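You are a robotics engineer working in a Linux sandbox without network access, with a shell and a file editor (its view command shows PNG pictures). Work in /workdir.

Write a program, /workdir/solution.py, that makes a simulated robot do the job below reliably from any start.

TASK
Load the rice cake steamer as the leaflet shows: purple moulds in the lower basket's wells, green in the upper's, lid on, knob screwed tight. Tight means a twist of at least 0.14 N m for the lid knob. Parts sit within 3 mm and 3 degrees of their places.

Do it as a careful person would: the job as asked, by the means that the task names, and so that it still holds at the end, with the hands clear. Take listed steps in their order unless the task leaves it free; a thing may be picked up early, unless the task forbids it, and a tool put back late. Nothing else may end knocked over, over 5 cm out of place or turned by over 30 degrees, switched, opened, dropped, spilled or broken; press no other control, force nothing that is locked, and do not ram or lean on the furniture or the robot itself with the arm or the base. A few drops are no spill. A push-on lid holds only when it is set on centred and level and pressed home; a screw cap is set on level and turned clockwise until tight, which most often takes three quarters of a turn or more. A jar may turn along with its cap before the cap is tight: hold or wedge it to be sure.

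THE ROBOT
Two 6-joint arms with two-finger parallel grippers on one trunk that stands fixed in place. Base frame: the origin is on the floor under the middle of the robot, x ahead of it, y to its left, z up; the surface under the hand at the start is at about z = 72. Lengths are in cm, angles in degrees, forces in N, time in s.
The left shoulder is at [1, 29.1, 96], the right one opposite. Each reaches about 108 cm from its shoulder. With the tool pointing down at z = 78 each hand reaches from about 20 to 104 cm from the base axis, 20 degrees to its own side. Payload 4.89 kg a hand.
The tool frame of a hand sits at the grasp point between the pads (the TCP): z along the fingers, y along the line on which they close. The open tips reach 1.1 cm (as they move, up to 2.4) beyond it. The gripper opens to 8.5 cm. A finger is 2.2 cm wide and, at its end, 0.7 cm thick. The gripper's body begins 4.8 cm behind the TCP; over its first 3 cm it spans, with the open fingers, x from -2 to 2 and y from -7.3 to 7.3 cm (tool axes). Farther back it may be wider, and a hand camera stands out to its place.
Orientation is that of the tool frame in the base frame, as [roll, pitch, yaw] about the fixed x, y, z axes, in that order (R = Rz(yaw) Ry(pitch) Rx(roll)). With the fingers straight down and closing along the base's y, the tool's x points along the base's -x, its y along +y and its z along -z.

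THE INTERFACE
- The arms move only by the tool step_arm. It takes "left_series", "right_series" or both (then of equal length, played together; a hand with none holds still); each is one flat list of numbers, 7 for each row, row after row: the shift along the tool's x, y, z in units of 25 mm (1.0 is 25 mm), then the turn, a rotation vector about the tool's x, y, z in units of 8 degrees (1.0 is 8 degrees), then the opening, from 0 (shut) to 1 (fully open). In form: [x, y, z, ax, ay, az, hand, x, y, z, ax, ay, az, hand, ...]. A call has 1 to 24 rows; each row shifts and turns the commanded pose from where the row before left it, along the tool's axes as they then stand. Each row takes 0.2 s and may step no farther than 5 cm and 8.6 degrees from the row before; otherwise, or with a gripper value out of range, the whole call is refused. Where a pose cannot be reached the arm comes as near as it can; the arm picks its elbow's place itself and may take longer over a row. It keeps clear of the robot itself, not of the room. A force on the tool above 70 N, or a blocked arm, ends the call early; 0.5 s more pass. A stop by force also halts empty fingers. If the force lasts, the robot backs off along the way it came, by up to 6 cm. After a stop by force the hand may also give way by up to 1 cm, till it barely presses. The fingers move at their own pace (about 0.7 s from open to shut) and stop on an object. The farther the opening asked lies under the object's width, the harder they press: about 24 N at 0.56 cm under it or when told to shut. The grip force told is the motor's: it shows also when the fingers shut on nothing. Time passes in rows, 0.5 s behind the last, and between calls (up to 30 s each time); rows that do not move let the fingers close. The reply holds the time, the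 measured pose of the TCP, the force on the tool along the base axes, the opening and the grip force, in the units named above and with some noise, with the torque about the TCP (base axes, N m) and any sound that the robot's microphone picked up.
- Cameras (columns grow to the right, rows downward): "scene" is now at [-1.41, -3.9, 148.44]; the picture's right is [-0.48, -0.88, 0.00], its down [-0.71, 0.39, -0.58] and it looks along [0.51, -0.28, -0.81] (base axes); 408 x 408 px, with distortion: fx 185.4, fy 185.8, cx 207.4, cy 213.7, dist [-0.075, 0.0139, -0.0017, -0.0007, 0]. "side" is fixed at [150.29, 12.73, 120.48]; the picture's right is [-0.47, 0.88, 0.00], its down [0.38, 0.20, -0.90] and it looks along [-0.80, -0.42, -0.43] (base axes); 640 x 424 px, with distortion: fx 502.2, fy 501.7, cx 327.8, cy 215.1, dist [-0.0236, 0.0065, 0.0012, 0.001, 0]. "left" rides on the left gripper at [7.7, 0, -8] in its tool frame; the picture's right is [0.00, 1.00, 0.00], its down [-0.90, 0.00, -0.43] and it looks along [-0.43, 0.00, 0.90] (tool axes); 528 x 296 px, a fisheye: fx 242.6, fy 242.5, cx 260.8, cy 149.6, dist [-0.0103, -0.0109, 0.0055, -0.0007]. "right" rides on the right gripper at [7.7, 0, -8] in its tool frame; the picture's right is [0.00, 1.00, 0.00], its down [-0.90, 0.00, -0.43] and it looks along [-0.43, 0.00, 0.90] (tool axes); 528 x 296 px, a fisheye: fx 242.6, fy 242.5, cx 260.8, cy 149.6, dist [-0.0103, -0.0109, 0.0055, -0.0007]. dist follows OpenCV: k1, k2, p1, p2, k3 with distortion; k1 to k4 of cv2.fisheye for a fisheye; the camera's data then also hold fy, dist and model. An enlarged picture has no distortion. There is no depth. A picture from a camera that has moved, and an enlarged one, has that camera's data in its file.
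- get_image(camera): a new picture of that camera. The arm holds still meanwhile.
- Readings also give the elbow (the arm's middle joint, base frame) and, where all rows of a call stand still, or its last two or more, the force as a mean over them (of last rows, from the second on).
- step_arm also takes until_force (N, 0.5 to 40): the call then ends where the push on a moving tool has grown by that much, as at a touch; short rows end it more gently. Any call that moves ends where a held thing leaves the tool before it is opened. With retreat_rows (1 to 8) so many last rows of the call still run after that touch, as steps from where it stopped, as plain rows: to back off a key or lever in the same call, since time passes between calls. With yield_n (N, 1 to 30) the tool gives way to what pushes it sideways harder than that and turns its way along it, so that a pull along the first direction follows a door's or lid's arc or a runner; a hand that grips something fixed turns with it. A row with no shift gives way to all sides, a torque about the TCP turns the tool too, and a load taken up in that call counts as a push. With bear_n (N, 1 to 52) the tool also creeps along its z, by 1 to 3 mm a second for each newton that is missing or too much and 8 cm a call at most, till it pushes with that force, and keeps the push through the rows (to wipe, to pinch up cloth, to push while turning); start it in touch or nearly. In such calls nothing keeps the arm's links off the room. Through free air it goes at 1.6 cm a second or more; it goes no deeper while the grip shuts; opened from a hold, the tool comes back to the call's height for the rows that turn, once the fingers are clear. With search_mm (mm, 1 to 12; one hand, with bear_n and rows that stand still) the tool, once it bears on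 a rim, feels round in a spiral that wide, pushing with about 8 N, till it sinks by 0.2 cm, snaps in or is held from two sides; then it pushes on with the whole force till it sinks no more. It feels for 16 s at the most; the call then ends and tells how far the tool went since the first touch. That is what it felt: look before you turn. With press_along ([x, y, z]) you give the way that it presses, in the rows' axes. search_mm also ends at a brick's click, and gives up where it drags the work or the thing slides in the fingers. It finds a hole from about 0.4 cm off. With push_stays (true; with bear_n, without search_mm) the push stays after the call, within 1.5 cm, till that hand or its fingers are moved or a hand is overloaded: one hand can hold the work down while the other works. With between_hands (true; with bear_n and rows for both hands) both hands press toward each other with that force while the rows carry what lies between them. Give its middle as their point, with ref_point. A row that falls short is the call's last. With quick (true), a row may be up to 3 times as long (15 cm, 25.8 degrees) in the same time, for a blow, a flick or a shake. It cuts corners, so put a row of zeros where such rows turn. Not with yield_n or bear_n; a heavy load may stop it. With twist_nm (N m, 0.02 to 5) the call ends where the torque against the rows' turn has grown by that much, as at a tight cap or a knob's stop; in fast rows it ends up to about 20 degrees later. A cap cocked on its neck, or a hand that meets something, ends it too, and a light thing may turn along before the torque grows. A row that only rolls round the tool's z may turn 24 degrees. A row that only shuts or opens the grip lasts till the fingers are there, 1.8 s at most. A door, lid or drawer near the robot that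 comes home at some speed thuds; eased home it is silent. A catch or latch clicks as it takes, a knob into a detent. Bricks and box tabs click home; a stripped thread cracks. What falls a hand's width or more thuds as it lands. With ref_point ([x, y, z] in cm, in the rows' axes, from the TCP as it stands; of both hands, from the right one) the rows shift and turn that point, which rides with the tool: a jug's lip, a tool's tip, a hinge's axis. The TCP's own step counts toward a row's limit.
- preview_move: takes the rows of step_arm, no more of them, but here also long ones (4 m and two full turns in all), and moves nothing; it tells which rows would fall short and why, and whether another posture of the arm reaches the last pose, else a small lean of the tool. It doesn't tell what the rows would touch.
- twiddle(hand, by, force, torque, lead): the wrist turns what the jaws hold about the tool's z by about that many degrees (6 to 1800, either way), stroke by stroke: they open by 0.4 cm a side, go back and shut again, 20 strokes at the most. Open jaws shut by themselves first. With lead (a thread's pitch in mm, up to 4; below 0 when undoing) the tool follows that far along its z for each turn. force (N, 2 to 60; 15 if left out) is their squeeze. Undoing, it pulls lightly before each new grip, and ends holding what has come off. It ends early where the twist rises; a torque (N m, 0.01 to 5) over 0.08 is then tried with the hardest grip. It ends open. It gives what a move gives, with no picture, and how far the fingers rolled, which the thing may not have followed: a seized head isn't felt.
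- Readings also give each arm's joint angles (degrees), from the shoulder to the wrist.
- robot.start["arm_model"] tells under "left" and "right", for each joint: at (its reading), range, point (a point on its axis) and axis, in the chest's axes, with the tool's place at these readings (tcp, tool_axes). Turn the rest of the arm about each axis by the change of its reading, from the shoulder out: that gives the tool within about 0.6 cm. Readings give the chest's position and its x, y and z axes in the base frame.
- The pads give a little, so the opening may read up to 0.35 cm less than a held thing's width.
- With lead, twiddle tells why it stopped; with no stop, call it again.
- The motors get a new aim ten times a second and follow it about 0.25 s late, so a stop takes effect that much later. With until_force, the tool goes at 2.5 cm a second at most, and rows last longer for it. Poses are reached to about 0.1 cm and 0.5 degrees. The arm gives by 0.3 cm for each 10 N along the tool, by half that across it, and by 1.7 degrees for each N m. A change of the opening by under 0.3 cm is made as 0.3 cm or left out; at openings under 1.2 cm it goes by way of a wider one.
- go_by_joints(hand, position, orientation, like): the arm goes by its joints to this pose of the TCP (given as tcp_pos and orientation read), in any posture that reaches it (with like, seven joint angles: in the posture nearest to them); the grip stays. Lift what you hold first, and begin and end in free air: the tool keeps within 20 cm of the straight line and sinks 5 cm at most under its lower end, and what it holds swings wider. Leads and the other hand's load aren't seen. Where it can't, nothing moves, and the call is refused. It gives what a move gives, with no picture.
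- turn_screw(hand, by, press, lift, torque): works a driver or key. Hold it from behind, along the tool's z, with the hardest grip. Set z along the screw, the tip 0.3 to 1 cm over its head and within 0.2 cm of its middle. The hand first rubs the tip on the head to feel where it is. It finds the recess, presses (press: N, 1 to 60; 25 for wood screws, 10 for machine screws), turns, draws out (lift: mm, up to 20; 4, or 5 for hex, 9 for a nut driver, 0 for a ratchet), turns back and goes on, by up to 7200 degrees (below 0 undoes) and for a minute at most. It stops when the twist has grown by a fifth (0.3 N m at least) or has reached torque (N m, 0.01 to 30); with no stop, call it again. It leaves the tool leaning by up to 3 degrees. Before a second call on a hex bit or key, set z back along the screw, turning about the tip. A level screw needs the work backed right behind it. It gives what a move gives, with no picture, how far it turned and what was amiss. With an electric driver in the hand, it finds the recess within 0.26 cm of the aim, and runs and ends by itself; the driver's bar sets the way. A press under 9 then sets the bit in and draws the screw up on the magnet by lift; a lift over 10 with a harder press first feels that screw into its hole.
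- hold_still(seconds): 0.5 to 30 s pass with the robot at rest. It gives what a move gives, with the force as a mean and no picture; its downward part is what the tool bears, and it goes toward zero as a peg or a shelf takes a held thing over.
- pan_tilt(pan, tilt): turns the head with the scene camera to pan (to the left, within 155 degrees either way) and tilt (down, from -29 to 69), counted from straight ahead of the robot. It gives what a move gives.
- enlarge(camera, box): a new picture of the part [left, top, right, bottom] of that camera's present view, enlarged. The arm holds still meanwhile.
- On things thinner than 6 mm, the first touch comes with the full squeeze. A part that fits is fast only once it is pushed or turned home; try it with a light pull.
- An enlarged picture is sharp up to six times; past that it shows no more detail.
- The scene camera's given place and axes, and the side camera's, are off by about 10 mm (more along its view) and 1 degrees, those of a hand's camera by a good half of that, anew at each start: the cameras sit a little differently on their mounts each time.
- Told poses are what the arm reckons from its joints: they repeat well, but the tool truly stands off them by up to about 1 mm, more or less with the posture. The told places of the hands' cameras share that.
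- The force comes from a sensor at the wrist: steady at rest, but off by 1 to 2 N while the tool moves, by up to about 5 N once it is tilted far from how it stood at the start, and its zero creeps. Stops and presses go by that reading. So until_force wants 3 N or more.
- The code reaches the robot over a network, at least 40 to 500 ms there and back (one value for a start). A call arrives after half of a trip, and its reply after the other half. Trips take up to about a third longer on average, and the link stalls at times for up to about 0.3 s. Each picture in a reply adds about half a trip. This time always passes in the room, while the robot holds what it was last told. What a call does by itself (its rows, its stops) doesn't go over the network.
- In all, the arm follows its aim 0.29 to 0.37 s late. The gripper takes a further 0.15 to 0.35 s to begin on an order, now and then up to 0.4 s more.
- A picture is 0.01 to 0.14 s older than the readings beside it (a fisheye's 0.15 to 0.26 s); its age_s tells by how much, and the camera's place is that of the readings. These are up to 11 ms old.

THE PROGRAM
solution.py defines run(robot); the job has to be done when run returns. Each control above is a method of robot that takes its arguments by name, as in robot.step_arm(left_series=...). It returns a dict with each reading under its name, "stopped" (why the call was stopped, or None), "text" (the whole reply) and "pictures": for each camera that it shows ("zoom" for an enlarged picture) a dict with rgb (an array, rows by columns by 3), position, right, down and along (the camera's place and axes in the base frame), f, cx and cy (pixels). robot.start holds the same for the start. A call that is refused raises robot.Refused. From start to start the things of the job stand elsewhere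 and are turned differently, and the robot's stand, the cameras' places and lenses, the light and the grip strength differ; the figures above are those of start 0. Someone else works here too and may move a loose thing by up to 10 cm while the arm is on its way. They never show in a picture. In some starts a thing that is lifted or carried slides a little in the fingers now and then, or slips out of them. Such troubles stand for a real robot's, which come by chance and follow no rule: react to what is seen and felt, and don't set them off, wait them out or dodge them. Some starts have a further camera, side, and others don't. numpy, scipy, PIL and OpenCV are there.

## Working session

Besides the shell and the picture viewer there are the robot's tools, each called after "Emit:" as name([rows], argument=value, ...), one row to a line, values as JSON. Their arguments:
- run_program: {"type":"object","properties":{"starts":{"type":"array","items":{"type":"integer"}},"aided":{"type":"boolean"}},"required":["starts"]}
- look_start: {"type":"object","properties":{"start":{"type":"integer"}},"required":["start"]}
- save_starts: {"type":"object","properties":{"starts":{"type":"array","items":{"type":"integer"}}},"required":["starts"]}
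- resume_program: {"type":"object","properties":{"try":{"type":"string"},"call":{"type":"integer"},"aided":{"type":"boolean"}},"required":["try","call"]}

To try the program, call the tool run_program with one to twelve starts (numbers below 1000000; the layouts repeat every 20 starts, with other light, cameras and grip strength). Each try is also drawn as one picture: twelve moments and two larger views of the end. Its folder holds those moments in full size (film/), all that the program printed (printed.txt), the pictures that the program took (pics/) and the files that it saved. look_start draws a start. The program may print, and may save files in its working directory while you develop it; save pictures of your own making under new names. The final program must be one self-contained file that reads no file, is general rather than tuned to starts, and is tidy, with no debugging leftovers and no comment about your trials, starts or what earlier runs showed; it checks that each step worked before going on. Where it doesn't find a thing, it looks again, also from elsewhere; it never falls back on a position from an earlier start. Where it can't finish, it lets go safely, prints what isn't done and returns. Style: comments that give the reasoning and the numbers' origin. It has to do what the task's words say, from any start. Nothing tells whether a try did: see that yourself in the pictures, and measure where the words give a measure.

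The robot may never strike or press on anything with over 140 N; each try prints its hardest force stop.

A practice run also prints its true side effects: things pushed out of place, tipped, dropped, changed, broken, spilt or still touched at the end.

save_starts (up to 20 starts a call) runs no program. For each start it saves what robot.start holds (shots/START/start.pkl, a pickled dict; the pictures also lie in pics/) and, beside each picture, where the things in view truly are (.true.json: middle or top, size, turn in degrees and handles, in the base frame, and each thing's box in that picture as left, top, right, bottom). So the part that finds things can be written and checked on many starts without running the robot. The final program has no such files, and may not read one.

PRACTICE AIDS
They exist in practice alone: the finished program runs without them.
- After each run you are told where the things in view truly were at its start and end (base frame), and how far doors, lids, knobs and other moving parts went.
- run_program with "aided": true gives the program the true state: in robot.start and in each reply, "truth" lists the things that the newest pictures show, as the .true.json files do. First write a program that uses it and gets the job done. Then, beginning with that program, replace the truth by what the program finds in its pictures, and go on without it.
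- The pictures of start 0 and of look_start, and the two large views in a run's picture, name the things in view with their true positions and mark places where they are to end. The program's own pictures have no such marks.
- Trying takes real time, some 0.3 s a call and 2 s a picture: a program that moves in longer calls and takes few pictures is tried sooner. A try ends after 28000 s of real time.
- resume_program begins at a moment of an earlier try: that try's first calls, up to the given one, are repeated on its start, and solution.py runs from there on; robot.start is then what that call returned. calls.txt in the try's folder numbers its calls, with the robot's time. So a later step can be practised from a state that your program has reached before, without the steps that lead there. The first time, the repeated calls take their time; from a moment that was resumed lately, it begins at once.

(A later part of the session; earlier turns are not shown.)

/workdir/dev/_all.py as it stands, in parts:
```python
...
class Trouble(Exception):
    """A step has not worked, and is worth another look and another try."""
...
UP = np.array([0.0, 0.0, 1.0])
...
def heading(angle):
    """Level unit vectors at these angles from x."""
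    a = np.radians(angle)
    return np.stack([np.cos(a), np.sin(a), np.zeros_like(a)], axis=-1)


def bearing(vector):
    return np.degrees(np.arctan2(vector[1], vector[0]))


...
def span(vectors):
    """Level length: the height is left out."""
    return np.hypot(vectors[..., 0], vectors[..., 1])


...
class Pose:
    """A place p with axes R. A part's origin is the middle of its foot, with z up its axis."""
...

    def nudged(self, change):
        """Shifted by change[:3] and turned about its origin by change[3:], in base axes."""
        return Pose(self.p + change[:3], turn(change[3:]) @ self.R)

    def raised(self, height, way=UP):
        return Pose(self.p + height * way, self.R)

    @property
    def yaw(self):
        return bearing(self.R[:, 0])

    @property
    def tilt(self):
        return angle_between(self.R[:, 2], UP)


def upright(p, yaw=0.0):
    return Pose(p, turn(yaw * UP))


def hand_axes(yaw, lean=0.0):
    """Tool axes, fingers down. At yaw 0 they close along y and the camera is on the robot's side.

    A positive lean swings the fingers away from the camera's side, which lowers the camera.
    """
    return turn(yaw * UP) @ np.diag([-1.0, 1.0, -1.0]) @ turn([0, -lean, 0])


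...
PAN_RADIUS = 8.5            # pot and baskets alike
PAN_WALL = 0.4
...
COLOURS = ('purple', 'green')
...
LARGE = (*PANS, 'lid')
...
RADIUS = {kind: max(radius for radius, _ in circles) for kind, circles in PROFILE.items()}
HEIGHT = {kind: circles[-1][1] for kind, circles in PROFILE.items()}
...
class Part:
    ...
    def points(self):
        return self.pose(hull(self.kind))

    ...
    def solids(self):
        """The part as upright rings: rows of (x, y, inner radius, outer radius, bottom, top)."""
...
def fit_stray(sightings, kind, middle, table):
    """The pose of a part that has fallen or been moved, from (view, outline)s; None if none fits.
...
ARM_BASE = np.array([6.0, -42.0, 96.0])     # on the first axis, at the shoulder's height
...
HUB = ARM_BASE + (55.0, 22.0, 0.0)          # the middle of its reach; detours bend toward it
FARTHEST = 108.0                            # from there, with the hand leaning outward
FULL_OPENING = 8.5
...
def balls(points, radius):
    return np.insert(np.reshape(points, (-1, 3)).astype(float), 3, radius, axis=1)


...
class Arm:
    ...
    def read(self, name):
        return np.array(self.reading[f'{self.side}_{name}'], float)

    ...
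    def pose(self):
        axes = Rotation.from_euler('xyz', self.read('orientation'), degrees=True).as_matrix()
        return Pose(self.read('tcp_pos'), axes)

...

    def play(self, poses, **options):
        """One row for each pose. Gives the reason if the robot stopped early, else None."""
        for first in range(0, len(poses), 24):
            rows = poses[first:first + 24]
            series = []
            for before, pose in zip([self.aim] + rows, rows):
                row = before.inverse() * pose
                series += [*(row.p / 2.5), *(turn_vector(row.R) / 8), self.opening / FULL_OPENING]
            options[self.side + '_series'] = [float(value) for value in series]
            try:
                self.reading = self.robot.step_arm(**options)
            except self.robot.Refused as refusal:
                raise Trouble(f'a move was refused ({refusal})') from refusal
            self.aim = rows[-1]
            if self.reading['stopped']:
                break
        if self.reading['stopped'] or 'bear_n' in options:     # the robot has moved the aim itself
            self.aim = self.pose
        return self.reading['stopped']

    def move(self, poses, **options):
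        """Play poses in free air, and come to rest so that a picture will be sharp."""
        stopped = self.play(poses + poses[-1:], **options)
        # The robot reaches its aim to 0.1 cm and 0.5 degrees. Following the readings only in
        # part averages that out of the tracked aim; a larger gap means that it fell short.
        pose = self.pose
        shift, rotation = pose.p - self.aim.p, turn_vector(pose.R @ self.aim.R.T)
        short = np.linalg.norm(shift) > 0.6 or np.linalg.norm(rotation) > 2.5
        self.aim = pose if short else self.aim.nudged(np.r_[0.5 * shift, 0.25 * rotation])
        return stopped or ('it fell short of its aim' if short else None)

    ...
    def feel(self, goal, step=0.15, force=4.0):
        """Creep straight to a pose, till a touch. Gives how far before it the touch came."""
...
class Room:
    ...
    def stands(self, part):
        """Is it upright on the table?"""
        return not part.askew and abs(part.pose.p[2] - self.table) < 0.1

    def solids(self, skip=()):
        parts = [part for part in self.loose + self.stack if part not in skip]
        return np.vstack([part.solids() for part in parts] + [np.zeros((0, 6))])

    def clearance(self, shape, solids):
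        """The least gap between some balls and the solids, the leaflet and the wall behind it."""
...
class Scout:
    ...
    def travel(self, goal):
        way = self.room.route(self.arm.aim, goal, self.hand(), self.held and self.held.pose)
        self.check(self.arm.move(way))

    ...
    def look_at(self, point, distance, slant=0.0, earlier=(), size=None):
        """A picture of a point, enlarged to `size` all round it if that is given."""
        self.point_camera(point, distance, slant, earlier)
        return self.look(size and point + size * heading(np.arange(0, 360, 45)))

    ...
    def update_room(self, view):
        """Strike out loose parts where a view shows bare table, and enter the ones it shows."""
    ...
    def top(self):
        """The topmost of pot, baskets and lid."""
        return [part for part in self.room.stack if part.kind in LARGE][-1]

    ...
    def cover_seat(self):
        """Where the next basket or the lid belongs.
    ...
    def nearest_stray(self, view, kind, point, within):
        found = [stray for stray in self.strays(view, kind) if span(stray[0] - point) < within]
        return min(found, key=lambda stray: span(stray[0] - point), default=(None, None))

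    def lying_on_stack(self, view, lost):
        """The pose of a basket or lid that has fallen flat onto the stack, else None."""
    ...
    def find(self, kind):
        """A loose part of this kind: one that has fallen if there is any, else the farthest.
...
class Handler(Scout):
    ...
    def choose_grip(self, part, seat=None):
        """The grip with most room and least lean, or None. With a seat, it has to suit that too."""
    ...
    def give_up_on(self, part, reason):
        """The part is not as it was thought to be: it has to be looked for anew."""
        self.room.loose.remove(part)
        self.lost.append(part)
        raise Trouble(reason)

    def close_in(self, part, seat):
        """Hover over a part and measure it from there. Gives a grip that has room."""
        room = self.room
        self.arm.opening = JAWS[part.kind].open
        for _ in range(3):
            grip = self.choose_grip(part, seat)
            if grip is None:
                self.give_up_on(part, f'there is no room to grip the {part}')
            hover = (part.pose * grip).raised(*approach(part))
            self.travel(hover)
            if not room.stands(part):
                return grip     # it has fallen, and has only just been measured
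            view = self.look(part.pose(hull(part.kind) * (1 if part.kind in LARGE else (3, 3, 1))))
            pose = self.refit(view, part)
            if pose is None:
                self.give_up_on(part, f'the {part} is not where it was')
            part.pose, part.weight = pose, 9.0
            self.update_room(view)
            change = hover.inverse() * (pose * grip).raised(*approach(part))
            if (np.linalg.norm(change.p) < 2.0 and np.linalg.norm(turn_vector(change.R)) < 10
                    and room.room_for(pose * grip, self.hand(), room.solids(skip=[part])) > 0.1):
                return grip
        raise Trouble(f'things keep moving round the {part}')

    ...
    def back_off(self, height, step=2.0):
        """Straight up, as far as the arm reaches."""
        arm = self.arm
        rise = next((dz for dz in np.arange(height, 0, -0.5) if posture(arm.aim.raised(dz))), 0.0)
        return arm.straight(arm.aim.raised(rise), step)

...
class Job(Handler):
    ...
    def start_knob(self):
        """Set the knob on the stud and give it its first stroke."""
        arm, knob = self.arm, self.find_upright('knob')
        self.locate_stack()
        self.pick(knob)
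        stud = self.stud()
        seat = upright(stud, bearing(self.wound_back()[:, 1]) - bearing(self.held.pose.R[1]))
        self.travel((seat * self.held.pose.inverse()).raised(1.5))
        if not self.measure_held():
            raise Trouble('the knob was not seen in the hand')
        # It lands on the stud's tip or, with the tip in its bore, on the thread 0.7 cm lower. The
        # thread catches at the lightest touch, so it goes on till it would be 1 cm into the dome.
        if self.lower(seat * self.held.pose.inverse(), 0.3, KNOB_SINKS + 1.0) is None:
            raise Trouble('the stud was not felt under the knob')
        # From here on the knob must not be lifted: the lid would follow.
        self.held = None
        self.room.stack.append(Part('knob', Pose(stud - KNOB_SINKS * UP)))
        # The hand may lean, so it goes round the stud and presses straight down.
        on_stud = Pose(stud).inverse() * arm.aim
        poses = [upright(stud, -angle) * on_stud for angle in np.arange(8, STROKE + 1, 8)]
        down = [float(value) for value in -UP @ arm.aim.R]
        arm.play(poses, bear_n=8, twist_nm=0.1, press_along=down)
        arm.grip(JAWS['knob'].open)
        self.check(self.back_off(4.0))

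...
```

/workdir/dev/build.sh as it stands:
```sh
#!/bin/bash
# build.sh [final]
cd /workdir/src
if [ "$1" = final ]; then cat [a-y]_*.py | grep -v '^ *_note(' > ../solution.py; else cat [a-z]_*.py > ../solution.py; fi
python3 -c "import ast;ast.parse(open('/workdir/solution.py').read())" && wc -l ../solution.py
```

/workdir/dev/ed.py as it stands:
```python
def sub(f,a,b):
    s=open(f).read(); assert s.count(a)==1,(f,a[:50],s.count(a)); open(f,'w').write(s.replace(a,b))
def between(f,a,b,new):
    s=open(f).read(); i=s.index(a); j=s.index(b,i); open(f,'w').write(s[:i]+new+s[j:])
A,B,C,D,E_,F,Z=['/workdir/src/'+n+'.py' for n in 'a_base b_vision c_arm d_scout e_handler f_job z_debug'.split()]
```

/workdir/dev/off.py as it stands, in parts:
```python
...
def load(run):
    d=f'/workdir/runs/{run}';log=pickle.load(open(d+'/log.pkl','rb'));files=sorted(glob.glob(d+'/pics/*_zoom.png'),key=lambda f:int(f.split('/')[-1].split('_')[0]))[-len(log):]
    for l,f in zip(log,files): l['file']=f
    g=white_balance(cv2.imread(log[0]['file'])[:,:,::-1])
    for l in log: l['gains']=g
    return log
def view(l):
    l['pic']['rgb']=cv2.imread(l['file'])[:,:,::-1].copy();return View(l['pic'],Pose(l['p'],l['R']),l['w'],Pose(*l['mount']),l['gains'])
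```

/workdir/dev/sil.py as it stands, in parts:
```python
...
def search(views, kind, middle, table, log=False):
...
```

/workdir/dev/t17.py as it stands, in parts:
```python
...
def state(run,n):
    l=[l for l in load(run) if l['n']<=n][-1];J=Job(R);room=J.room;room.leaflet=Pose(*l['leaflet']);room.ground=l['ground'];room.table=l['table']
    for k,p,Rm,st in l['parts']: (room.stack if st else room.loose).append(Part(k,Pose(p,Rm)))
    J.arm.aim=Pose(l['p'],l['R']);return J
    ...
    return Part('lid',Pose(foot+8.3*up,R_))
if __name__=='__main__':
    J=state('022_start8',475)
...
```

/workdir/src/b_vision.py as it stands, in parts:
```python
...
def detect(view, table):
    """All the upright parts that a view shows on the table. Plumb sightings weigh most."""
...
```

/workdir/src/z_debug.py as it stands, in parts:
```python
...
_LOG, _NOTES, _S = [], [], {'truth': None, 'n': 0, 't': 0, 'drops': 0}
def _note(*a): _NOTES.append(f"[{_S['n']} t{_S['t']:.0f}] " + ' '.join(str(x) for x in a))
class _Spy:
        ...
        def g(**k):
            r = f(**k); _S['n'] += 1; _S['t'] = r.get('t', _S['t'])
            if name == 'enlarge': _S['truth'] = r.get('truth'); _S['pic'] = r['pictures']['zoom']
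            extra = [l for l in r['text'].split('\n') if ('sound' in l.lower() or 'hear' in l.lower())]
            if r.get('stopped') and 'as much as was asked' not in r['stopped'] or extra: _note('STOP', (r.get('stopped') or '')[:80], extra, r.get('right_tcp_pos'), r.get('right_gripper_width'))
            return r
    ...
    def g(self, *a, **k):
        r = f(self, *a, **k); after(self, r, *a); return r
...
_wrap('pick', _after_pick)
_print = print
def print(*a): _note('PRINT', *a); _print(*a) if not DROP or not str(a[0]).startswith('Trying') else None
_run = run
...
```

```bash
cd /workdir/dev && python3 - <<'E'
from t17 import *
J=state('032_start209',27)
keep=[p for p in J.room.loose if p.kind in COLOURS or p.kind=='knob']
J.room.loose=keep
pot=J.room.stack[0]
for name_,extra in (('pot',[]),('one',[Part('basket',pot.pose.raised(4.7))])):
  J.room.stack=[pot]+extra;print(name_)
  for y in (-10,-15,-20,-25,-30,-35):
    row=[]
    for x in range(106,119,1):
        l=Part('lid',upright((x,y,72)));J.room.loose.append(l);g=J.choose_grip(l);J.room.loose.pop()
        row.append(g and round(180-g.tilt))
    print(y,row)
import glob,json
for s in range(20):
    f=glob.glob(f'../shots/{s}/pics/*scene*.true.json')
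    if f:
        T=json.load(open(f[0]));T=T if isinstance(T,list) else T.get('things',T)
        print(s,[(t['name'][-6:],t['centre'][:2]) for t in T if t['name'] in('steamer lid','steamer basket')])
E
```

```text
pot
-10 [40, 44, 48, None, None, None, None, None, None, None, None, None, None]
-15 [32, 36, 40, 44, 52, None, None, None, None, None, None, None, None]
-20 [28, 32, 36, 40, None, None, None, None, None, None, None, None, None]
-25 [28, 32, 36, 40, 44, 52, None, None, None, None, None, None, None]
-30 [28, 28, 36, 40, 44, None, None, None, None, None, None, None, None]
-35 [32, 32, 36, None, None, None, None, None, None, None, None, None, None]
one
-10 [40, 44, None, None, None, None, None, None, None, None, None, None, None]
-15 [32, 36, 40, 44, None, None, None, None, None, None, None, None, None]
-20 [28, 32, 36, 40, None, None, None, None, None, None, None, None, None]
-25 [28, 32, 36, 40, 44, None, None, None, None, None, None, None, None]
-30 [28, 28, 36, 40, 44, None, None, None, None, None, None, None, None]
-35 [32, 32, 36, None, None, None, None, None, None, None, None, None, None]
0 [('basket', [96.0, -35.2]), ('basket', [47.6, -35.7]), ('er lid', [107.1, -18.5])]
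1 [('basket', [95.5, -35.7]), ('basket', [48.4, -32.8]), ('er lid', [109.2, -20.0])]
2 [('basket', [96.6, -34.9]), ('basket', [48.5, -35.9]), ('er lid', [109.2, -17.6])]
3 [('basket', [95.2, -35.9]), ('basket', [47.7, -35.5]), ('er lid', [108.7, -17.7])]
4 [('basket', [96.5, -35.2]), ('basket', [48.5, -35.9]), ('er lid', [107.2, -19.7])]
5 [('basket', [96.8, -35.6]), ('basket', [48.5, -35.9]), ('er lid', [107.3, -18.1])]
6 [('basket', [95.2, -35.9]), ('basket', [48.5, -35.9]), ('er lid', [108.9, -18.6])]
7 [('basket', [96.6, -35.6]), ('basket', [48.5, -35.9]), ('er lid', [105.6, -18.5])]
8 [('basket', [98.6, -34.3]), ('basket', [46.3, -32.7]), ('er lid', [107.2, -19.7])]
9 [('basket', [98.1, -30.6]), ('basket', [48.5, -30.9]), ('er lid', [107.6, -13.4])]
10 [('basket', [99.5, -35.1]), ('basket', [48.3, -33.4]), ('er lid', [107.2, -19.7])]
11 [('basket', [95.9, -35.7]), ('basket', [46.7, -35.4]), ('er lid', [105.7, -19.2])]
12 [('basket', [95.2, -35.9]), ('basket', [48.5, -35.9]), ('er lid', [105.8, -19.3])]
13 [('basket', [95.2, -35.9]), ('basket', [48.5, -35.9]), ('er lid', [106.2, -19.3])]
14 [('basket', [95.2, -35.9]), ('basket', [33.3, -40.7]), ('er lid', [107.0, -19.1])]
15 [('basket', [95.2, -30.9]), ('basket', [48.5, -30.9]), ('er lid', [107.6, -15.2])]
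16 [('basket', [97.2, -35.5]), ('basket', [47.3, -32.8]), ('er lid', [107.2, -19.7])]
17 [('basket', [96.8, -34.6]), ('basket', [48.5, -35.9]), ('er lid', [107.2, -19.7])]
18 [('basket', [96.5, -30.4]), ('basket', [48.5, -30.9]), ('er lid', [106.5, -13.7])]
19 [('basket', [95.2, -35.9]), ('basket', [48.5, -35.9]), ('er lid', [108.5, -20.0])]
```

```bash
cd /workdir && python3 - <<'E'
import glob,re,numpy as np
seen=set()
for f in sorted(glob.glob('runs/*/notes.txt')):
    L=open(f).read().split('\n');st=f.split('/')[1]
    drop=False
    for i,l in enumerate(L):
        if 'DROPPED' in l or 'slipped' in l: drop=True
        if re.search('missed the|is not where it was|not felt where|met something',l) and not drop:
            for m in L[i:i+6]:
                g=re.search(r'tracked (\w+) \[([^\]]*)\] -> \[\(array\(\[([^\]]*)\]',m)
                if g:
                    a=np.array(g[2].split(),float);b=np.array(g[3].split(','),float)
                    s=st.split('start')[1]
                    if np.linalg.norm(a-b)>2 and (s,g[1]) not in seen: seen.add((s,g[1]));print(st,g[1],a[:2],b[:2].round(1),(b-a)[:2].round(1),l.split(':')[-1][:30])
                    break
E
```

```text
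020_start3 lid [100.06 -18.69] [ 95.9 -26.7] [-4.2 -8. ]  the lid was not felt where it
020_start7 green [ 36.55 -10.34] [ 43.4 -14.6] [ 6.9 -4.2]  the fingers missed the green 
021_start11 knob [ 36.85 -12.42] [ 41.3 -18.2] [ 4.4 -5.8]  the fingers missed the knob.
022_start5 purple [ 89.45 -13.54] [ 80.7 -13.4] [-8.7  0.1]  the fingers missed the purple
023_start101 purple [ 94.51 -12.78] [ 85.1 -10.8] [-9.5  1.9]  the fingers missed the purple
023_start105 green [40.15 -8.21] [ 46.6 -11.6] [ 6.4 -3.3]  the fingers missed the green 
023_start107 green [ 29.06 -10.65] [ 31.7 -19.5] [ 2.6 -8.9]  the fingers missed the green 
023_start109 purple [ 78.77 -10.15] [ 85.6 -16.7] [ 6.8 -6.5]  the fingers missed the purple
032_start127 green [ 30.48 -42.03] [ 40. -39.] [9.6 3.1]  the fingers missed the green 
032_start200 green [ 35.7  -14.73] [ 44.9 -17.2] [ 9.2 -2.5]  the fingers missed the green 
032_start201 purple [ 62.   -12.81] [ 60.  -21.7] [-2.  -8.9]  the fingers missed the purple
032_start209 basket [ 98.09 -30.43] [106.8 -31.4] [ 8.7 -1. ]  the fingers missed the basket
```

```bash
cd /workdir/dev && python3 - <<'E'
from ed import *
between(E_,"        # Pinch the wall 0.5 cm under the rim","    elif part.kind == 'lid':\n        # Only the stud",'''        # Pinch the wall, clear of the handles, with the camera on either side. The pads' middles
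        # go 1.45 cm under the rim. Leaning along the wall, the hand reaches a far basket.
        for lean, angle, side in product(range(0, -41, -8), range(0, 360, 10), (90, -90)):
            if 35 < angle % 180 < 145:
                place = (PAN_RADIUS - PAN_WALL / 2) * heading(angle) + (HEIGHT['basket'] - 1.45) * UP
                axes = hand_axes(angle + side, lean)
                yield -lean / 4, Pose(place - 0.95 * axes[:, 2], axes)
''')
E
python3 - <<'E'
import os;os.chdir('/workdir/dev')
from t17 import *
J=state('032_start209',27)
J.room.loose=[p for p in J.room.loose if not(p.kind=='basket' and p.pose.p[0]>80)]
for xy in ((99,-31),(103,-32),(106.8,-31.4),(109.5,-35),(104,-44),(108,-41)):
    row=[]
    for yaw in range(0,360,20):
        b=Part('basket',upright((*xy,72),yaw));J.room.loose.append(b);g=J.choose_grip(b,J.cover_seat());g2=g or J.choose_grip(b);J.room.loose.pop()
        row.append((round(180-g.tilt) if g else g2 and -round(180-g2.tilt)))
    print(xy,row)
E
```

```text
(99, -31) [0, 0, 0, 0, 0, 0, 0, 0, 0, 0, 0, 0, 0, 0, 0, 0, 0, 0]
(103, -32) [8, 0, 0, 0, 0, 0, 0, 0, 8, 8, 0, 0, 0, 0, 0, 0, 0, 8]
(106.8, -31.4) [16, 16, 16, 16, 16, -16, -16, 16, 16, 16, 16, 24, 16, 16, 16, 16, 16, 16]
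(109.5, -35) [None, None, None, None, -32, -32, -32, -32, 32, None, None, None, None, 32, 32, 32, 32, 32]
(104, -44) [None, None, None, None, None, None, None, None, None, None, None, None, None, None, None, None, None, None]
(108, -41) [None, None, None, None, None, None, None, None, None, None, None, None, None, None, None, None, None, None]
```

```bash
cd /workdir/dev && cat > mc.py <<'E'
# where may the mover put a part so that no grip is found?
from t17 import *
from multiprocessing import Pool
RUN={}
for d in sorted(glob.glob('/workdir/runs/03[0-2]_start*'))+sorted(glob.glob('/workdir/runs/02[2-9]_start*')):
    RUN.setdefault(int(d.split('start')[1])%20,d.split('/')[-1])
def fresh(k):
    L=load(RUN[k]);l=[l for l in L if any(p[3] for p in l['parts']) and l['ground'] is not None][0];return state(RUN[k],l['n'])
def one(k):
    rng=np.random.default_rng(k);J=fresh(k);room=J.room;pot=room.stack[0];out=[]
    dy=pot.pose.p[1]+32.7
    for kind in ['basket']+['purple']*5+['basket']+['green']*5+['lid','knob']:
        if kind=='basket' and J.top().kind=='basket':
            lid=J.find('lid');room.stack.append(Part('basket',J.cover_seat().raised(1.0)));g=J.choose_grip(lid);room.stack.pop()
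            if g is None: lid.pose=upright((97,-30+dy,72))
        if not [p for p in room.loose if p.kind==kind]: continue
        part=J.find(kind);home=part.pose;n=0
        for _ in range(400):
            if n>=(N if kind not in COLOURS else N//5): break
            p=home.p+rng.uniform(6,10)*heading(rng.uniform(0,360));r=RADIUS[kind]
            if not(24+r<p[0]<122-r and -66+dy+r<p[1]<-7+dy-r+2): continue
            part.pose=Pose(p,home.R);pts=balls(part.points[part.points[:,2]>72.6],0.0)
            if room.clearance(pts,room.solids(skip=[part]))<0.3 or any(span(q.pose.p-p)<RADIUS[q.kind]+r for q in room.loose+room.stack if q is not part): continue
            n+=1;seat=J.cover_seat() if kind=='basket' else None
            res='ok' if J.choose_grip(part,seat) else 'noseat' if seat and J.choose_grip(part) else 'none'
            o=-cv2.pointPolygonTest(room.ground,tuple(map(float,p[:2])),True)
            if o>(3 if kind in LARGE else 15) or span(p-ARM_BASE)>FARTHEST: res+='+unseen'
            out.append((k,kind+('2' if kind=='basket' and J.top().kind=='basket' else ''),res,p[:2].round(0).tolist()))
        part.pose=home;room.loose.remove(part)
        if kind in LARGE: room.stack.append(Part(kind,J.cover_seat()))
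    return out
N=20
if __name__=='__main__':
    print(sorted(RUN))
    R_=sum(Pool(8).map(one,sorted(RUN)),[]);pickle.dump(R_,open('mc.pkl','wb'))
    import collections
    for kind in dict.fromkeys(r[1] for r in R_):
        print(kind,dict(collections.Counter(r[2] for r in R_ if r[1]==kind)),[(r[0],r[2],r[3]) for r in R_ if r[1]==kind and r[2]!='ok'][::3][:12])
E
nproc; time python3 mc.py
```

```text
2
[0, 1, 2, 3, 4, 5, 6, 7, 8, 9, 10, 11, 12, 13, 14, 15, 16, 17, 18, 19]
basket {'ok': 400} []
purple {'ok': 399, 'none': 1} [(7, 'none', [82.0, -28.0])]
basket2 {'ok': 400} []
green {'ok': 399, 'none': 1} [(14, 'none', [34.0, -19.0])]
lid {'none': 27, 'ok': 331, 'none+unseen': 42} [(0, 'none', [111.0, -23.0]), (0, 'none+unseen', [113.0, -18.0]), (4, 'none+unseen', [111.0, -15.0]), (4, 'none+unseen', [113.0, -19.0]), (5, 'none+unseen', [113.0, -21.0]), (7, 'none+unseen', [113.0, -25.0]), (8, 'none', [111.0, -27.0]), (8, 'none+unseen', [112.0, -18.0]), (10, 'none+unseen', [113.0, -18.0]), (10, 'none+unseen', [111.0, -14.0]), (11, 'none+unseen', [111.0, -17.0]), (12, 'none', [112.0, -24.0])]
knob {'ok': 400} []
real	1m49.304s
user	3m36.500s
sys	0m0.251s
```

```bash
cd /workdir/dev && python3 - <<'E'
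from ed import *
sub(E_,'''    def close_in(self, part, seat):
''','''    def draw_in(self, lid):
        """Slide a lid whose stud is out of reach toward the arm, with the fingertips on its dome."""
        arm, inward = self.arm, heading(bearing(ARM_BASE - lid.pose.p))
        self.room.loose.remove(lid)
        self.lost.append(lid)
        for short in (3.0, 4.5, 6.0):       # the dome gets steeper toward its edge
            nearer = Part('lid', lid.pose.raised(short, inward))
            grip = self.choose_grip(nearer)
            if grip:
                tool, arm.opening = nearer.pose * grip, 0.0
                self.travel(tool.raised(4.0))
                if arm.feel(tool.raised(-2.0), 0.2) is not None:
                    arm.play(between(arm.aim, arm.aim.raised(7.0, inward), 0.5), bear_n=5,
                             press_along=arm.downward)
                break
        raise Trouble('the lid lay out of reach')

    def close_in(self, part, seat):
''')
sub(E_,'''            if grip is None:
                self.give_up_on(part, f'there is no room''','''            if grip is None and part.kind == 'lid' and room.stands(part):
                self.draw_in(part)
            if grip is None:
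                self.give_up_on(part, f'there is no room''')
sub(C,'''    def play(self, poses, **options):''','''    @property
    def downward(self):
        """Straight down, in the axes of the next row."""
        return [float(value) for value in -UP @ self.aim.R]

    def play(self, poses, **options):''')
sub(F,'''        down = [float(value) for value in -UP @ arm.aim.R]
        arm.play(poses, bear_n=8, twist_nm=0.1, press_along=down)''','''        arm.play(poses, bear_n=8, twist_nm=0.1, press_along=arm.downward)''')
sub(C,"FARTHEST = 108.0                            # from there, with the hand leaning outward","FARTHEST = 112.0                            # from there, for the middle of a lid to be drawn in")
sub(C,'''        self.aim = pose if short else''','''        _note('short', shift, rotation) if short else None
        self.aim = pose if short else''')
sub(Z,"_print = print\n",'''PUSH = 0   #PUSH
def _push(s, r):
    if not PUSH: return
    lid = s.find('lid'); arm = s.arm; inward = heading(bearing(ARM_BASE - lid.pose.p)); s.room.loose.remove(lid)
    nearer = Part('lid', lid.pose.raised(6.0, inward)); b = [p for p in s.room.loose if p.kind == 'basket']
    far = Part('lid', lid.pose.raised(-(113 - lid.pose.p[0] - 6), inward)); g = s.choose_grip(far)
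    tool = nearer.pose * g; arm.opening = 0.0; s.travel(tool.raised(5.0)); arm.feel(tool.raised(-2.0), 0.2)
    arm.play(between(arm.aim, arm.aim.raised(-(113 - lid.pose.p[0]), inward), 0.5), bear_n=5, press_along=arm.downward); _note('PUSHED', arm.read('force')); s.back_off(6); s.room.loose.append(lid)
_fetch = Job.fetch_lid
def _fetch2(s):
    if not _S.get('pushed'): _S['pushed'] = 1; _push(s, None)
    return _fetch(s)
Job.fetch_lid = _fetch2
_print = print
''')
E
sed -i 's/^PUSH = 0 /PUSH = 1 /' ../src/z_debug.py; ./build.sh
```

```text
2107 ../solution.py
```

Emit:
run_program(starts=[209,204,206], aided=true)

```text
start 209: the program ran to its end; ended at 917 s after 467 calls; force stops 0; side effects: none; picture: runs/033_start209/film.png
truly, at the start (base frame, cm): steamer pot middle [72.0, -27.7, 74.7], turned -180.0 degrees; steamer basket middle [98.1, -30.5, 74.4], turned 140.0 degrees; purple cake mould middle [88.7, -12.9, 73.4], turned 74.0 degrees; purple cake mould middle [72.5, -11.2, 73.4], turned 82.0 degrees; purple cake mould middle [55.0, -12.9, 73.4], turned 16.0 degrees; purple cake mould middle [78.8, -10.0, 73.4], turned 94.0 degrees; purple cake mould middle [62.3, -14.2, 73.4], turned 174.0 degrees; steamer basket middle [48.5, -30.9, 74.4], turned -142.0 degrees; green cake mould middle [35.0, -9.9, 73.4], turned -18.0 degrees; green cake mould middle [42.2, -12.9, 73.4], turned 45.0 degrees; green cake mould middle [65.6, -7.3, 73.4], turned 29.0 degrees; green cake mould middle [28.3, -8.3, 73.4], turned -25.0 degrees; green cake mould middle [57.2, -6.3, 73.4], turned 168.0 degrees; steamer lid middle [107.6, -13.3, 73.9], turned -176.0 degrees; lid knob middle [31.0, -34.0, 73.4], turned -133.0 degrees; steamer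 leaflet middle [72.0, -48.8, 85.3], turned -180.0 degrees
truly, at the end (base frame, cm): steamer pot middle [72.0, -27.7, 74.7], turned -180.0 degrees; steamer basket middle [72.1, -27.7, 79.1], turned 180.0 degrees; purple cake mould middle [72.1, -32.3, 78.5], turned 44.0 degrees; purple cake mould middle [74.8, -23.9, 78.5], turned 152.0 degrees; purple cake mould middle [67.7, -29.0, 78.5], turned -104.0 degrees; purple cake mould middle [76.6, -29.1, 78.5], turned 114.0 degrees; purple cake mould middle [69.3, -23.9, 78.5], turned -126.0 degrees; steamer basket middle [48.5, -30.9, 74.4], turned -142.0 degrees; green cake mould middle [35.0, -9.9, 73.4], turned -18.0 degrees; green cake mould middle [42.2, -12.9, 73.4], turned 45.0 degrees; green cake mould middle [65.6, -7.3, 73.4], turned 29.0 degrees; green cake mould middle [28.3, -8.3, 73.4], turned -25.0 degrees; green cake mould middle [57.2, -6.3, 73.4], turned 168.0 degrees; steamer lid middle [113.4, -12.6, 73.9], turned 177.0 degrees; lid knob middle [31.0, -34.0, 73.4], turned -133.0 degrees; steamer leaflet middle [72.0, -48.8, 85.3], turned -180.0 degrees
Trying again: the lid is not where it was.
Trying again: no lid was found.
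Trying again: no lid was found.
Trying again: no lid was found.
Trying again: no lid was found.
Trying again: no lid was found.
Trying again: no lid was found.
Stopped: no lid was found. Not done: the upper basket, the green moulds, the lid, the knob.

start 204: the program ran to its end; ended at 1084 s after 577 calls; force stops 0; side effects: none; picture: runs/033_start204/film.png
truly, at the start (base frame, cm): steamer pot middle [72.0, -32.7, 74.7], turned -180.0 degrees; steamer basket middle [96.5, -35.2, 74.4], turned 140.0 degrees; purple cake mould middle [72.6, -12.1, 73.4], turned -112.0 degrees; purple cake mould middle [93.3, -16.4, 73.4], turned 138.0 degrees; purple cake mould middle [75.7, -19.2, 73.4], turned -58.0 degrees; purple cake mould middle [84.5, -12.8, 73.4], turned -98.0 degrees; purple cake mould middle [55.5, -15.8, 73.4], turned -162.0 degrees; steamer basket middle [48.5, -35.9, 74.4], turned -142.0 degrees; green cake mould middle [30.9, -14.0, 73.4], turned 138.0 degrees; green cake mould middle [62.2, -12.6, 73.4], turned 119.0 degrees; green cake mould middle [43.5, -18.0, 73.4], turned 152.0 degrees; green cake mould middle [30.7, -32.2, 73.4], turned -80.0 degrees; green cake mould middle [39.2, -10.8, 73.4], turned 150.0 degrees; steamer lid middle [107.2, -19.7, 73.9], turned -180.0 degrees; lid knob middle [28.9, -23.8, 73.4], turned -107.0 degrees; steamer leaflet middle [72.0, -53.8, 85.3], turned -180.0 degrees
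truly, at the end (base frame, cm): steamer pot middle [72.0, -32.7, 74.7], turned -180.0 degrees; steamer basket middle [72.1, -32.6, 79.1], turned 180.0 degrees; purple cake mould middle [69.5, -28.9, 78.5], turned -51.0 degrees; purple cake mould middle [72.2, -37.3, 78.5], turned 158.0 degrees; purple cake mould middle [74.9, -28.9, 78.5], turned -89.0 degrees; purple cake mould middle [76.6, -34.2, 78.5], turned 161.0 degrees; purple cake mould middle [67.8, -34.0, 78.5], turned -112.0 degrees; steamer basket middle [72.2, -32.8, 83.2], turned 180.0 degrees; green cake mould middle [69.5, -29.0, 82.6], turned 18.0 degrees; green cake mould middle [72.2, -37.2, 82.6], turned 60.0 degrees; green cake mould middle [75.0, -29.0, 82.6], turned -138.0 degrees; green cake mould middle [67.9, -34.1, 82.6], turned -20.0 degrees; green cake mould middle [76.7, -34.3, 82.6], turned 21.0 degrees; steamer lid middle [113.3, -18.5, 73.9], turned 178.0 degrees; lid knob middle [28.9, -23.8, 73.4], turned -107.0 degrees; steamer leaflet middle [72.0, -53.8, 85.3], turned -180.0 degrees
Trying again: the lid is not where it was.
Trying again: no lid was found.
Trying again: no lid was found.
Trying again: no lid was found.
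Trying again: no lid was found.
Trying again: no lid was found.
Trying again: no lid was found.
Stopped: no lid was found. Not done: the lid, the knob.

start 206: the program ran to its end; ended at 945 s after 474 calls; force stops 0; side effects: none; picture: runs/033_start206/film.png
truly, at the start (base frame, cm): steamer pot middle [72.0, -32.7, 74.7], turned -180.0 degrees; steamer basket middle [95.2, -35.9, 74.4], turned 142.0 degrees; purple cake mould middle [74.0, -11.0, 73.4], turned -30.0 degrees; purple cake mould middle [88.6, -19.0, 73.4], turned -10.0 degrees; purple cake mould middle [80.7, -14.4, 73.4], turned 167.0 degrees; purple cake mould middle [95.2, -15.7, 73.4], turned -27.0 degrees; purple cake mould middle [64.7, -17.2, 73.4], turned -166.0 degrees; steamer basket middle [48.5, -35.9, 74.4], turned -142.0 degrees; green cake mould middle [37.0, -12.9, 73.4], turned 130.0 degrees; green cake mould middle [67.2, -9.9, 73.4], turned 55.0 degrees; green cake mould middle [28.7, -12.9, 73.4], turned -55.0 degrees; green cake mould middle [56.5, -18.0, 73.4], turned 146.0 degrees; green cake mould middle [71.2, -19.3, 73.4], turned 11.0 degrees; steamer lid middle [108.9, -18.6, 73.9], turned -176.0 degrees; lid knob middle [29.8, -27.6, 73.4], turned 126.0 degrees; steamer leaflet middle [72.5, -54.2, 85.3], turned 179.0 degrees
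truly, at the end (base frame, cm): steamer pot middle [72.0, -32.7, 74.7], turned -180.0 degrees; steamer basket middle [72.0, -32.6, 79.1], turned -180.0 degrees; purple cake mould middle [69.3, -28.9, 78.5], turned -119.0 degrees; purple cake mould middle [76.5, -34.1, 78.5], turned -120.0 degrees; purple cake mould middle [74.7, -28.8, 78.5], turned -132.0 degrees; purple cake mould middle [72.0, -37.2, 78.5], turned 33.0 degrees; purple cake mould middle [67.6, -34.1, 78.5], turned -121.0 degrees; steamer basket middle [48.5, -35.9, 74.4], turned -142.0 degrees; green cake mould middle [37.0, -12.9, 73.4], turned 130.0 degrees; green cake mould middle [67.2, -9.9, 73.4], turned 55.0 degrees; green cake mould middle [28.7, -12.9, 73.4], turned -55.0 degrees; green cake mould middle [56.5, -18.0, 73.4], turned 146.0 degrees; green cake mould middle [71.2, -19.3, 73.4], turned 11.0 degrees; steamer lid middle [113.5, -17.6, 73.9], turned -176.0 degrees; lid knob middle [29.8, -27.6, 73.4], turned 126.0 degrees; steamer leaflet middle [72.5, -54.2, 85.3], turned 179.0 degrees
Trying again: the lid is not where it was.
Trying again: no lid was found.
Trying again: no lid was found.
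Trying again: no lid was found.
Trying again: no lid was found.
Trying again: no lid was found.
Trying again: no lid was found.
Stopped: no lid was found. Not done: the upper basket, the green moulds, the lid, the knob.
```

```bash
cd /workdir && grep -n -A8 PUSHED runs/033_start204/notes.txt | cut -c1-200; cat dev/pv.py; grep -n "def fits_size" -A22 src/b_vision.py; grep -n "def find_patches" -A22 src/b_vision.py
```

```text
37:[126 t245] PUSHED [-0.5 -2.3  6.4]
38-[129 t250] refit basket err [0.23 0.05 0.1 ] tilt 0.0/0 yaw -0.3
39-[131 t253] refit basket err [0.14 0.16 0.1 ] tilt 0.0/0 yaw -0.1
40-[136 t263] picked basket [ 48.64 -35.74  72.1 ] err [0.14 0.16 0.1 ] tilt 0.0/0 yaw -0.1 [-0.04  8.3   4.28] 0.1 0.38
41-[139 t274] held basket True [0.08 8.21 4.48] 0.7 err [ 0.07  0.06 -0.01] tilt 0.6/0 yaw 0.4
42-[142 t280] lowered -0.06 [ 0.02 -0.1  -0.06] [-0.3  0.2  0.7]
43-[146 t285] refit basket err [0.13 0.11 0.1 ] tilt 0.0/0 yaw -0.3
44-[153 t297] picked green [ 62.32 -12.55  72.1 ] err [0.12 0.05 0.1 ] tilt 0.0/0 [-0.06  0.    3.96] 0.1 3.81
45-[155 t300] refit basket err [0.06 0.09 0.1 ] tilt 0.0/0 yaw -0.2
# pv.py run:n,n,n run:n ... -> m.png
from off import *
ims=[]
for a in sys.argv[1:]:
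    run,ns=a.split(':');L=load(run)
    for n in map(int,ns.split(',')):
        l=min(L,key=lambda l:abs(l['n']-n));v=view(l);im=draw(v,l['pic']['rgb']);cv2.putText(im,f"{run[-3:]} {l['n']}",(5,40),0,1.3,(255,255,0),3);ims.append(im)
sheet(ims,4,w=340)
297:def fits_size(view, outline, kind, middle):
298-    """Could this patch be a part at that place? Of steel on edge, only a sliver may show."""
299-    across = 2 * RADIUS[kind] * view.focal / view.camera.inverse()(middle)[2]
300-    short, long = sorted(np.array(cv2.minAreaRect(outline)[1]) / across)
301-    area = cv2.contourArea(outline) / (np.pi / 4 * across ** 2)
302-    return 0.06 < area < 2.5 if kind in LARGE else area > 0.25 and short > 0.4 and long < 1.6
303-
304-
305-def fill_out(view, outline, reach):
306-    """Steel that faces the table mirrors its red: grow a patch to the sharpest edge within reach."""
307-    patch = cv2.fillPoly(np.zeros_like(view.hidden), [outline], 1)
308-    outside = (cv2.distanceTransform(1 - patch, cv2.DIST_L2, 3) > reach) | (view.hidden > 0)
309-    seeds = np.int32(np.where(outside, 1, 2 * cv2.erode(patch, np.ones((3, 3)))))
310-    red = np.uint8(300 * np.clip(cv2.GaussianBlur(view.cues['red'], (0, 0), 1.0), 0.1, 0.85))
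311-    grown = np.uint8(cv2.watershed(cv2.merge([red] * 3), seeds) == 2) | patch
312-    return max(cv2.findContours(grown, cv2.RETR_EXTERNAL, cv2.CHAIN_APPROX_NONE)[0], key=len)[:, 0]
313-
314-
315-def unclear(view, kind):
316-    """Where a part may reach without showing. The knob's sides pass for the table in deep shade."""
317-    light = view.cues['light']
318-    return (view.hidden > 0) | (light < np.median(light) - 0.7) & (kind == 'knob')
319-
286:def find_patches(view, kind, distance):
287-    """Outlines (pixels) of the patches of a part's colour, at about this distance."""
288-    mask = np.uint8((view.cues[FAMILY[kind]] > 0) & (view.hidden == 0))
289-    # Specks and slivers are dropped; gaps from highlights are closed.
290-    size = int(view.focal / distance * (1.0 if kind in LARGE else 0.35)) | 1
291-    kernel = cv2.getStructuringElement(cv2.MORPH_ELLIPSE, (size, size))
292-    mask = cv2.morphologyEx(cv2.morphologyEx(mask, cv2.MORPH_CLOSE, np.ones((3, 3))),
293-                            cv2.MORPH_OPEN, kernel)
294-    return [line[:, 0] for line in cv2.findContours(mask, cv2.RETR_EXTERNAL, cv2.CHAIN_APPROX_NONE)[0]]
295-
296-
297-def fits_size(view, outline, kind, middle):
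298-    """Could this patch be a part at that place? Of steel on edge, only a sliver may show."""
299-    across = 2 * RADIUS[kind] * view.focal / view.camera.inverse()(middle)[2]
300-    short, long = sorted(np.array(cv2.minAreaRect(outline)[1]) / across)
301-    area = cv2.contourArea(outline) / (np.pi / 4 * across ** 2)
302-    return 0.06 < area < 2.5 if kind in LARGE else area > 0.25 and short > 0.4 and long < 1.6
303-
304-
305-def fill_out(view, outline, reach):
306-    """Steel that faces the table mirrors its red: grow a patch to the sharpest edge within reach."""
307-    patch = cv2.fillPoly(np.zeros_like(view.hidden), [outline], 1)
308-    outside = (cv2.distanceTransform(1 - patch, cv2.DIST_L2, 3) > reach) | (view.hidden > 0)
```

```bash
cd /workdir/dev && grep -A8 "not where it was" ../runs/033_start204/notes.txt | cut -c1-200 | head -12; python3 - <<'E'
from off import *
L=load('033_start204');print([(l['n'],l['tag'][-18:]) for l in L if 205<l['n']<245])
E
```

```text
[231 t435] PRINT Trying again: the lid is not where it was.
[240 t452] tracked lid [106.75 -19.74  74.05] -> [] 1
[249 t474] tracked lid [108.92 -33.02  76.  ] -> [] 1
[264 t505] tracked lid [109.3  -23.78  76.  ] -> [] 1
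[278 t531] tracked lid [109.31 -33.01  76.  ] -> [] 1
[284 t539] PRINT Trying again: no lid was found.
[294 t558] tracked lid [109.23 -32.98  76.  ] -> [] 1
[309 t587] tracked lid [109.15 -23.96  76.  ] -> [] 1
[323 t612] tracked lid [109.26 -33.14  76.  ] -> [] 1
[(208, 'pick/close_in'), (215, 'ersist/place_mould'), (216, 'mould/measure_held'), (223, 'wells/locate_stack'), (225, 'ersist/check_wells'), (227, 'ersist/check_wells'), (229, 'cover/locate_stack'), (231, 'pick/close_in'), (235, 'find/track_down'), (237, 'find/track_down'), (240, 'find/track_down'), (242, '<genexpr>/sweep'), (244, 'find/track_down')]
```

```bash
cd /workdir/dev && python3 pv.py 033_start204:231,235,237,240,244,246,249,251
```

```text
(no output)
```

View /workdir/m.png

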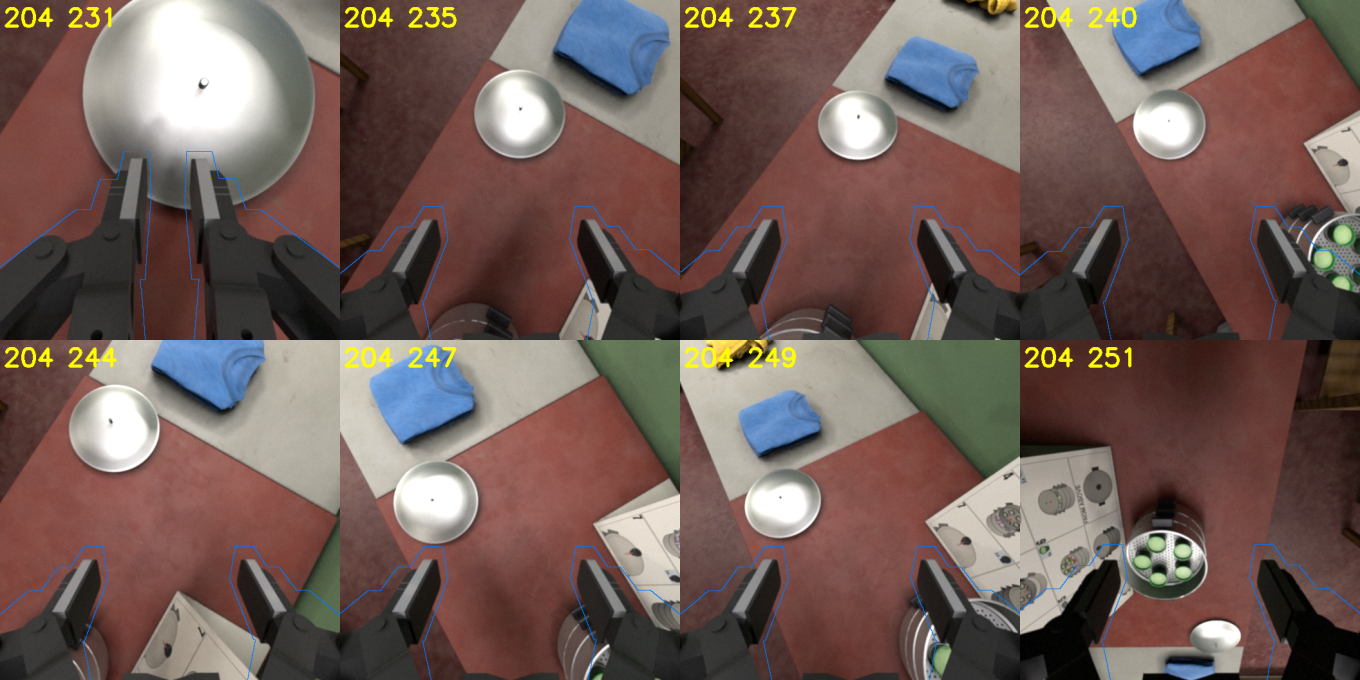

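```bash
cd /workdir/dev && grep -n "^def detect" -A36 ../src/b_vision.py; grep -n "^def find_discs" -A28 ../src/b_vision.py; python3 - <<'E'
from off import *
for run in ('033_start204','033_start206','033_start209'):
  L=load(run)
  for l in [l for l in L if l['tag'].endswith('track_down') and l['n']>120][:6]:
    v=view(l);print(run[-3:],l['n'],[(p.kind,p.pose.p.round(1).tolist(),round(p.weight,2)) for p in detect(v,l['table']) if p.kind in LARGE])
E
```

```text
465:def detect(view, table):
466-    """All the upright parts that a view shows on the table. Plumb sightings weigh most."""
467-    found = []
468-
469-    def keep(kind, place, support, yaw=0.0):
470-        slant = span(place - view.camera.p) / (view.camera.p[2] - table)
471-        found.append(Part(kind, upright(np.r_[place[:2], table], yaw), support / (1 + slant ** 2)))
472-
473-    # How near its rim looks tells the flat lid from a pan; steam holes tell a basket from the pot.
474-    for place, support in find_discs(view, table + EDGES['lid'][0].height):
475-        keep('lid', place, support)
476-    for place, support in find_discs(view, table + 5.0):
477-        basket, holes, _ = fit_holes(view, Pose(place - EDGES['basket'][0].height * UP), ANY_HEIGHT)
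478-        if len(holes) >= 30:
479-            keep('basket', basket.p, support + len(holes) / 100, basket.yaw)
480-        else:
481-            keep('pot', place, support)
482-    # A mould or the knob is a spot of its colour and size with none of that colour around it.
483-    for kind, cue in (('purple', 'is purple'), ('green', 'is green'), ('knob', 'is grey')):
484-        radius, height = RADIUS[kind], HEIGHT[kind] - 0.4
485-        moat = (radius + 0.5, radius + 1.2)
486-        for spot in round_spots(view, cue, table + height, radius - 0.3, moat, 0.2, 0.7):
487-            pose, support = fit_edges([view], kind, Pose(spot - height * UP))
488-            if support > (0.6 if kind == 'knob' else 0.3):
489-                keep(kind, pose.p, support)
490-    return found
491-
492-
493-def find_leaflet(views, pot):
494-    """The middle of the leaflet's foot edge, with x along it and y toward the pot; or None.
495-
496-    On the table's plane, that edge is where the table gives way to paper in every view, over
497-    just the leaflet's width. It faces the pot.
498-    """
499-    step = 0.4
500-    along, across = np.moveaxis(square_grid(24.0, step)[..., :2], -1, 0)
501-    front = (np.abs(along) < LEAFLET_WIDTH / 2) & (across > 0.3) & (across < 2.0)
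454:def find_discs(view, rim_height):
455-    """Middles of the rims of pans or lids at about this height, each with its edge's support."""
456-    found = []
457-    rim = EDGES['pot'][0].height * UP
458-    for spot in round_spots(view, 'is thing', rim_height, 8.3, (8.8, 9.6), 0.3, 0.4):
459-        pose, support = fit_edges([view], 'pot', Pose(spot - rim), ANY_HEIGHT, 1.2)
460-        if support > 0.6 and abs(pose(rim)[2] - rim_height) < 2.0:
461-            found.append((pose(rim), support))
462-    return found
463-
464-
465-def detect(view, table):
466-    """All the upright parts that a view shows on the table. Plumb sightings weigh most."""
467-    found = []
468-
469-    def keep(kind, place, support, yaw=0.0):
470-        slant = span(place - view.camera.p) / (view.camera.p[2] - table)
471-        found.append(Part(kind, upright(np.r_[place[:2], table], yaw), support / (1 + slant ** 2)))
472-
473-    # How near its rim looks tells the flat lid from a pan; steam holes tell a basket from the pot.
474-    for place, support in find_discs(view, table + EDGES['lid'][0].height):
475-        keep('lid', place, support)
476-    for place, support in find_discs(view, table + 5.0):
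477-        basket, holes, _ = fit_holes(view, Pose(place - EDGES['basket'][0].height * UP), ANY_HEIGHT)
478-        if len(holes) >= 30:
479-            keep('basket', basket.p, support + len(holes) / 100, basket.yaw)
480-        else:
481-            keep('pot', place, support)
482-    # A mould or the knob is a spot of its colour and size with none of that colour around it.
204 235 [('lid', [113.2, -18.5, 72.1], np.float64(0.76))]
204 237 [('lid', [113.1, -18.5, 72.1], np.float64(0.58))]
204 240 [('lid', [113.2, -18.4, 72.1], np.float64(0.75))]
204 244 [('lid', [113.4, -18.7, 72.1], np.float64(0.75))]
204 247 [('lid', [113.3, -18.7, 72.1], np.float64(0.82))]
204 249 [('lid', [113.1, -18.5, 72.1], np.float64(0.64))]
206 133 [('lid', [113.3, -17.8, 72.0], np.float64(0.68))]
206 135 [('lid', [113.2, -17.8, 72.0], np.float64(0.51))]
206 138 [('lid', [113.1, -17.6, 72.0], np.float64(0.53))]
206 142 [('lid', [113.5, -18.0, 72.0], np.float64(0.54))]
206 145 [('lid', [113.4, -17.9, 72.0], np.float64(0.67))]
206 147 [('lid', [113.2, -17.9, 72.0], np.float64(0.53))]
209 133 [('lid', [113.2, -12.5, 72.0], np.float64(0.74))]
209 135 [('lid', [113.2, -12.5, 72.0], np.float64(0.56))]
209 138 [('lid', [113.3, -12.4, 72.0], np.float64(0.54))]
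209 142 [('lid', [113.4, -12.6, 72.0], np.float64(0.78))]
209 145 [('lid', [113.3, -12.6, 72.0], np.float64(0.8))]
209 147 [('lid', [113.2, -12.6, 72.0], np.float64(0.43))]
```

```bash
cd /workdir/dev && python3 - <<'E'
from ed import *
between(D,"    def track_down(self, lost):","    def find(self, kind):",'''    def measure_stray(self, kind, middle):
        """A part's pose, however it lies, from its outlines seen from several sides; or None."""
        table, large = self.room.table, kind in LARGE
        sightings, views = [], []
        while len(sightings) < 3 + large and len(views) < 5 + large:
            view = self.look_at(middle, 36 if large else 22, 28, views, None if large else 5.0)
            views.append(view)
            _, outline = self.nearest_stray(view, kind, middle, 3 + RADIUS[kind])
            if outline is not None:
                sightings.append((view, outline))
        pose = fit_stray(sightings, kind, middle, table) if len(sightings) >= 2 else None
        # Outlines give a small part's tilt to 10 degrees, and it cannot rest at under 45.
        if pose and pose.tilt < (4 if large else 20) and abs(pose.p[2] - table) < 0.5:
            return upright(np.r_[Part(kind, pose).middle[:2], table], pose.yaw)
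        return pose

    def track_down(self, lost):
        """Look for a part round its last known place, and enter it in the room again."""
        room, views = self.room, []
        self.arm.opening = FULL_OPENING
        for distance in (32, 36, 42):
            views.append(self.look_at(np.r_[lost.middle[:2], room.table + 5], distance, 0, views))
            pose = self.lying_on_stack(views[-1], lost)
            if pose:
                break
            middle, _ = self.nearest_stray(views[-1], lost.kind, lost.middle, 0.8 * distance)
            if middle is not None:
                pose = self.measure_stray(lost.kind, middle)
                break
        if pose:
            room.loose.append(Part(lost.kind, pose, 9.0))
            room.loose[-1].tried = lost.tried
        else:       # next to something grey, steel has no outline of its own, but its rim shows
            self.update_room(views[0])

''')
E
./build.sh
```

```text
2111 ../solution.py
```

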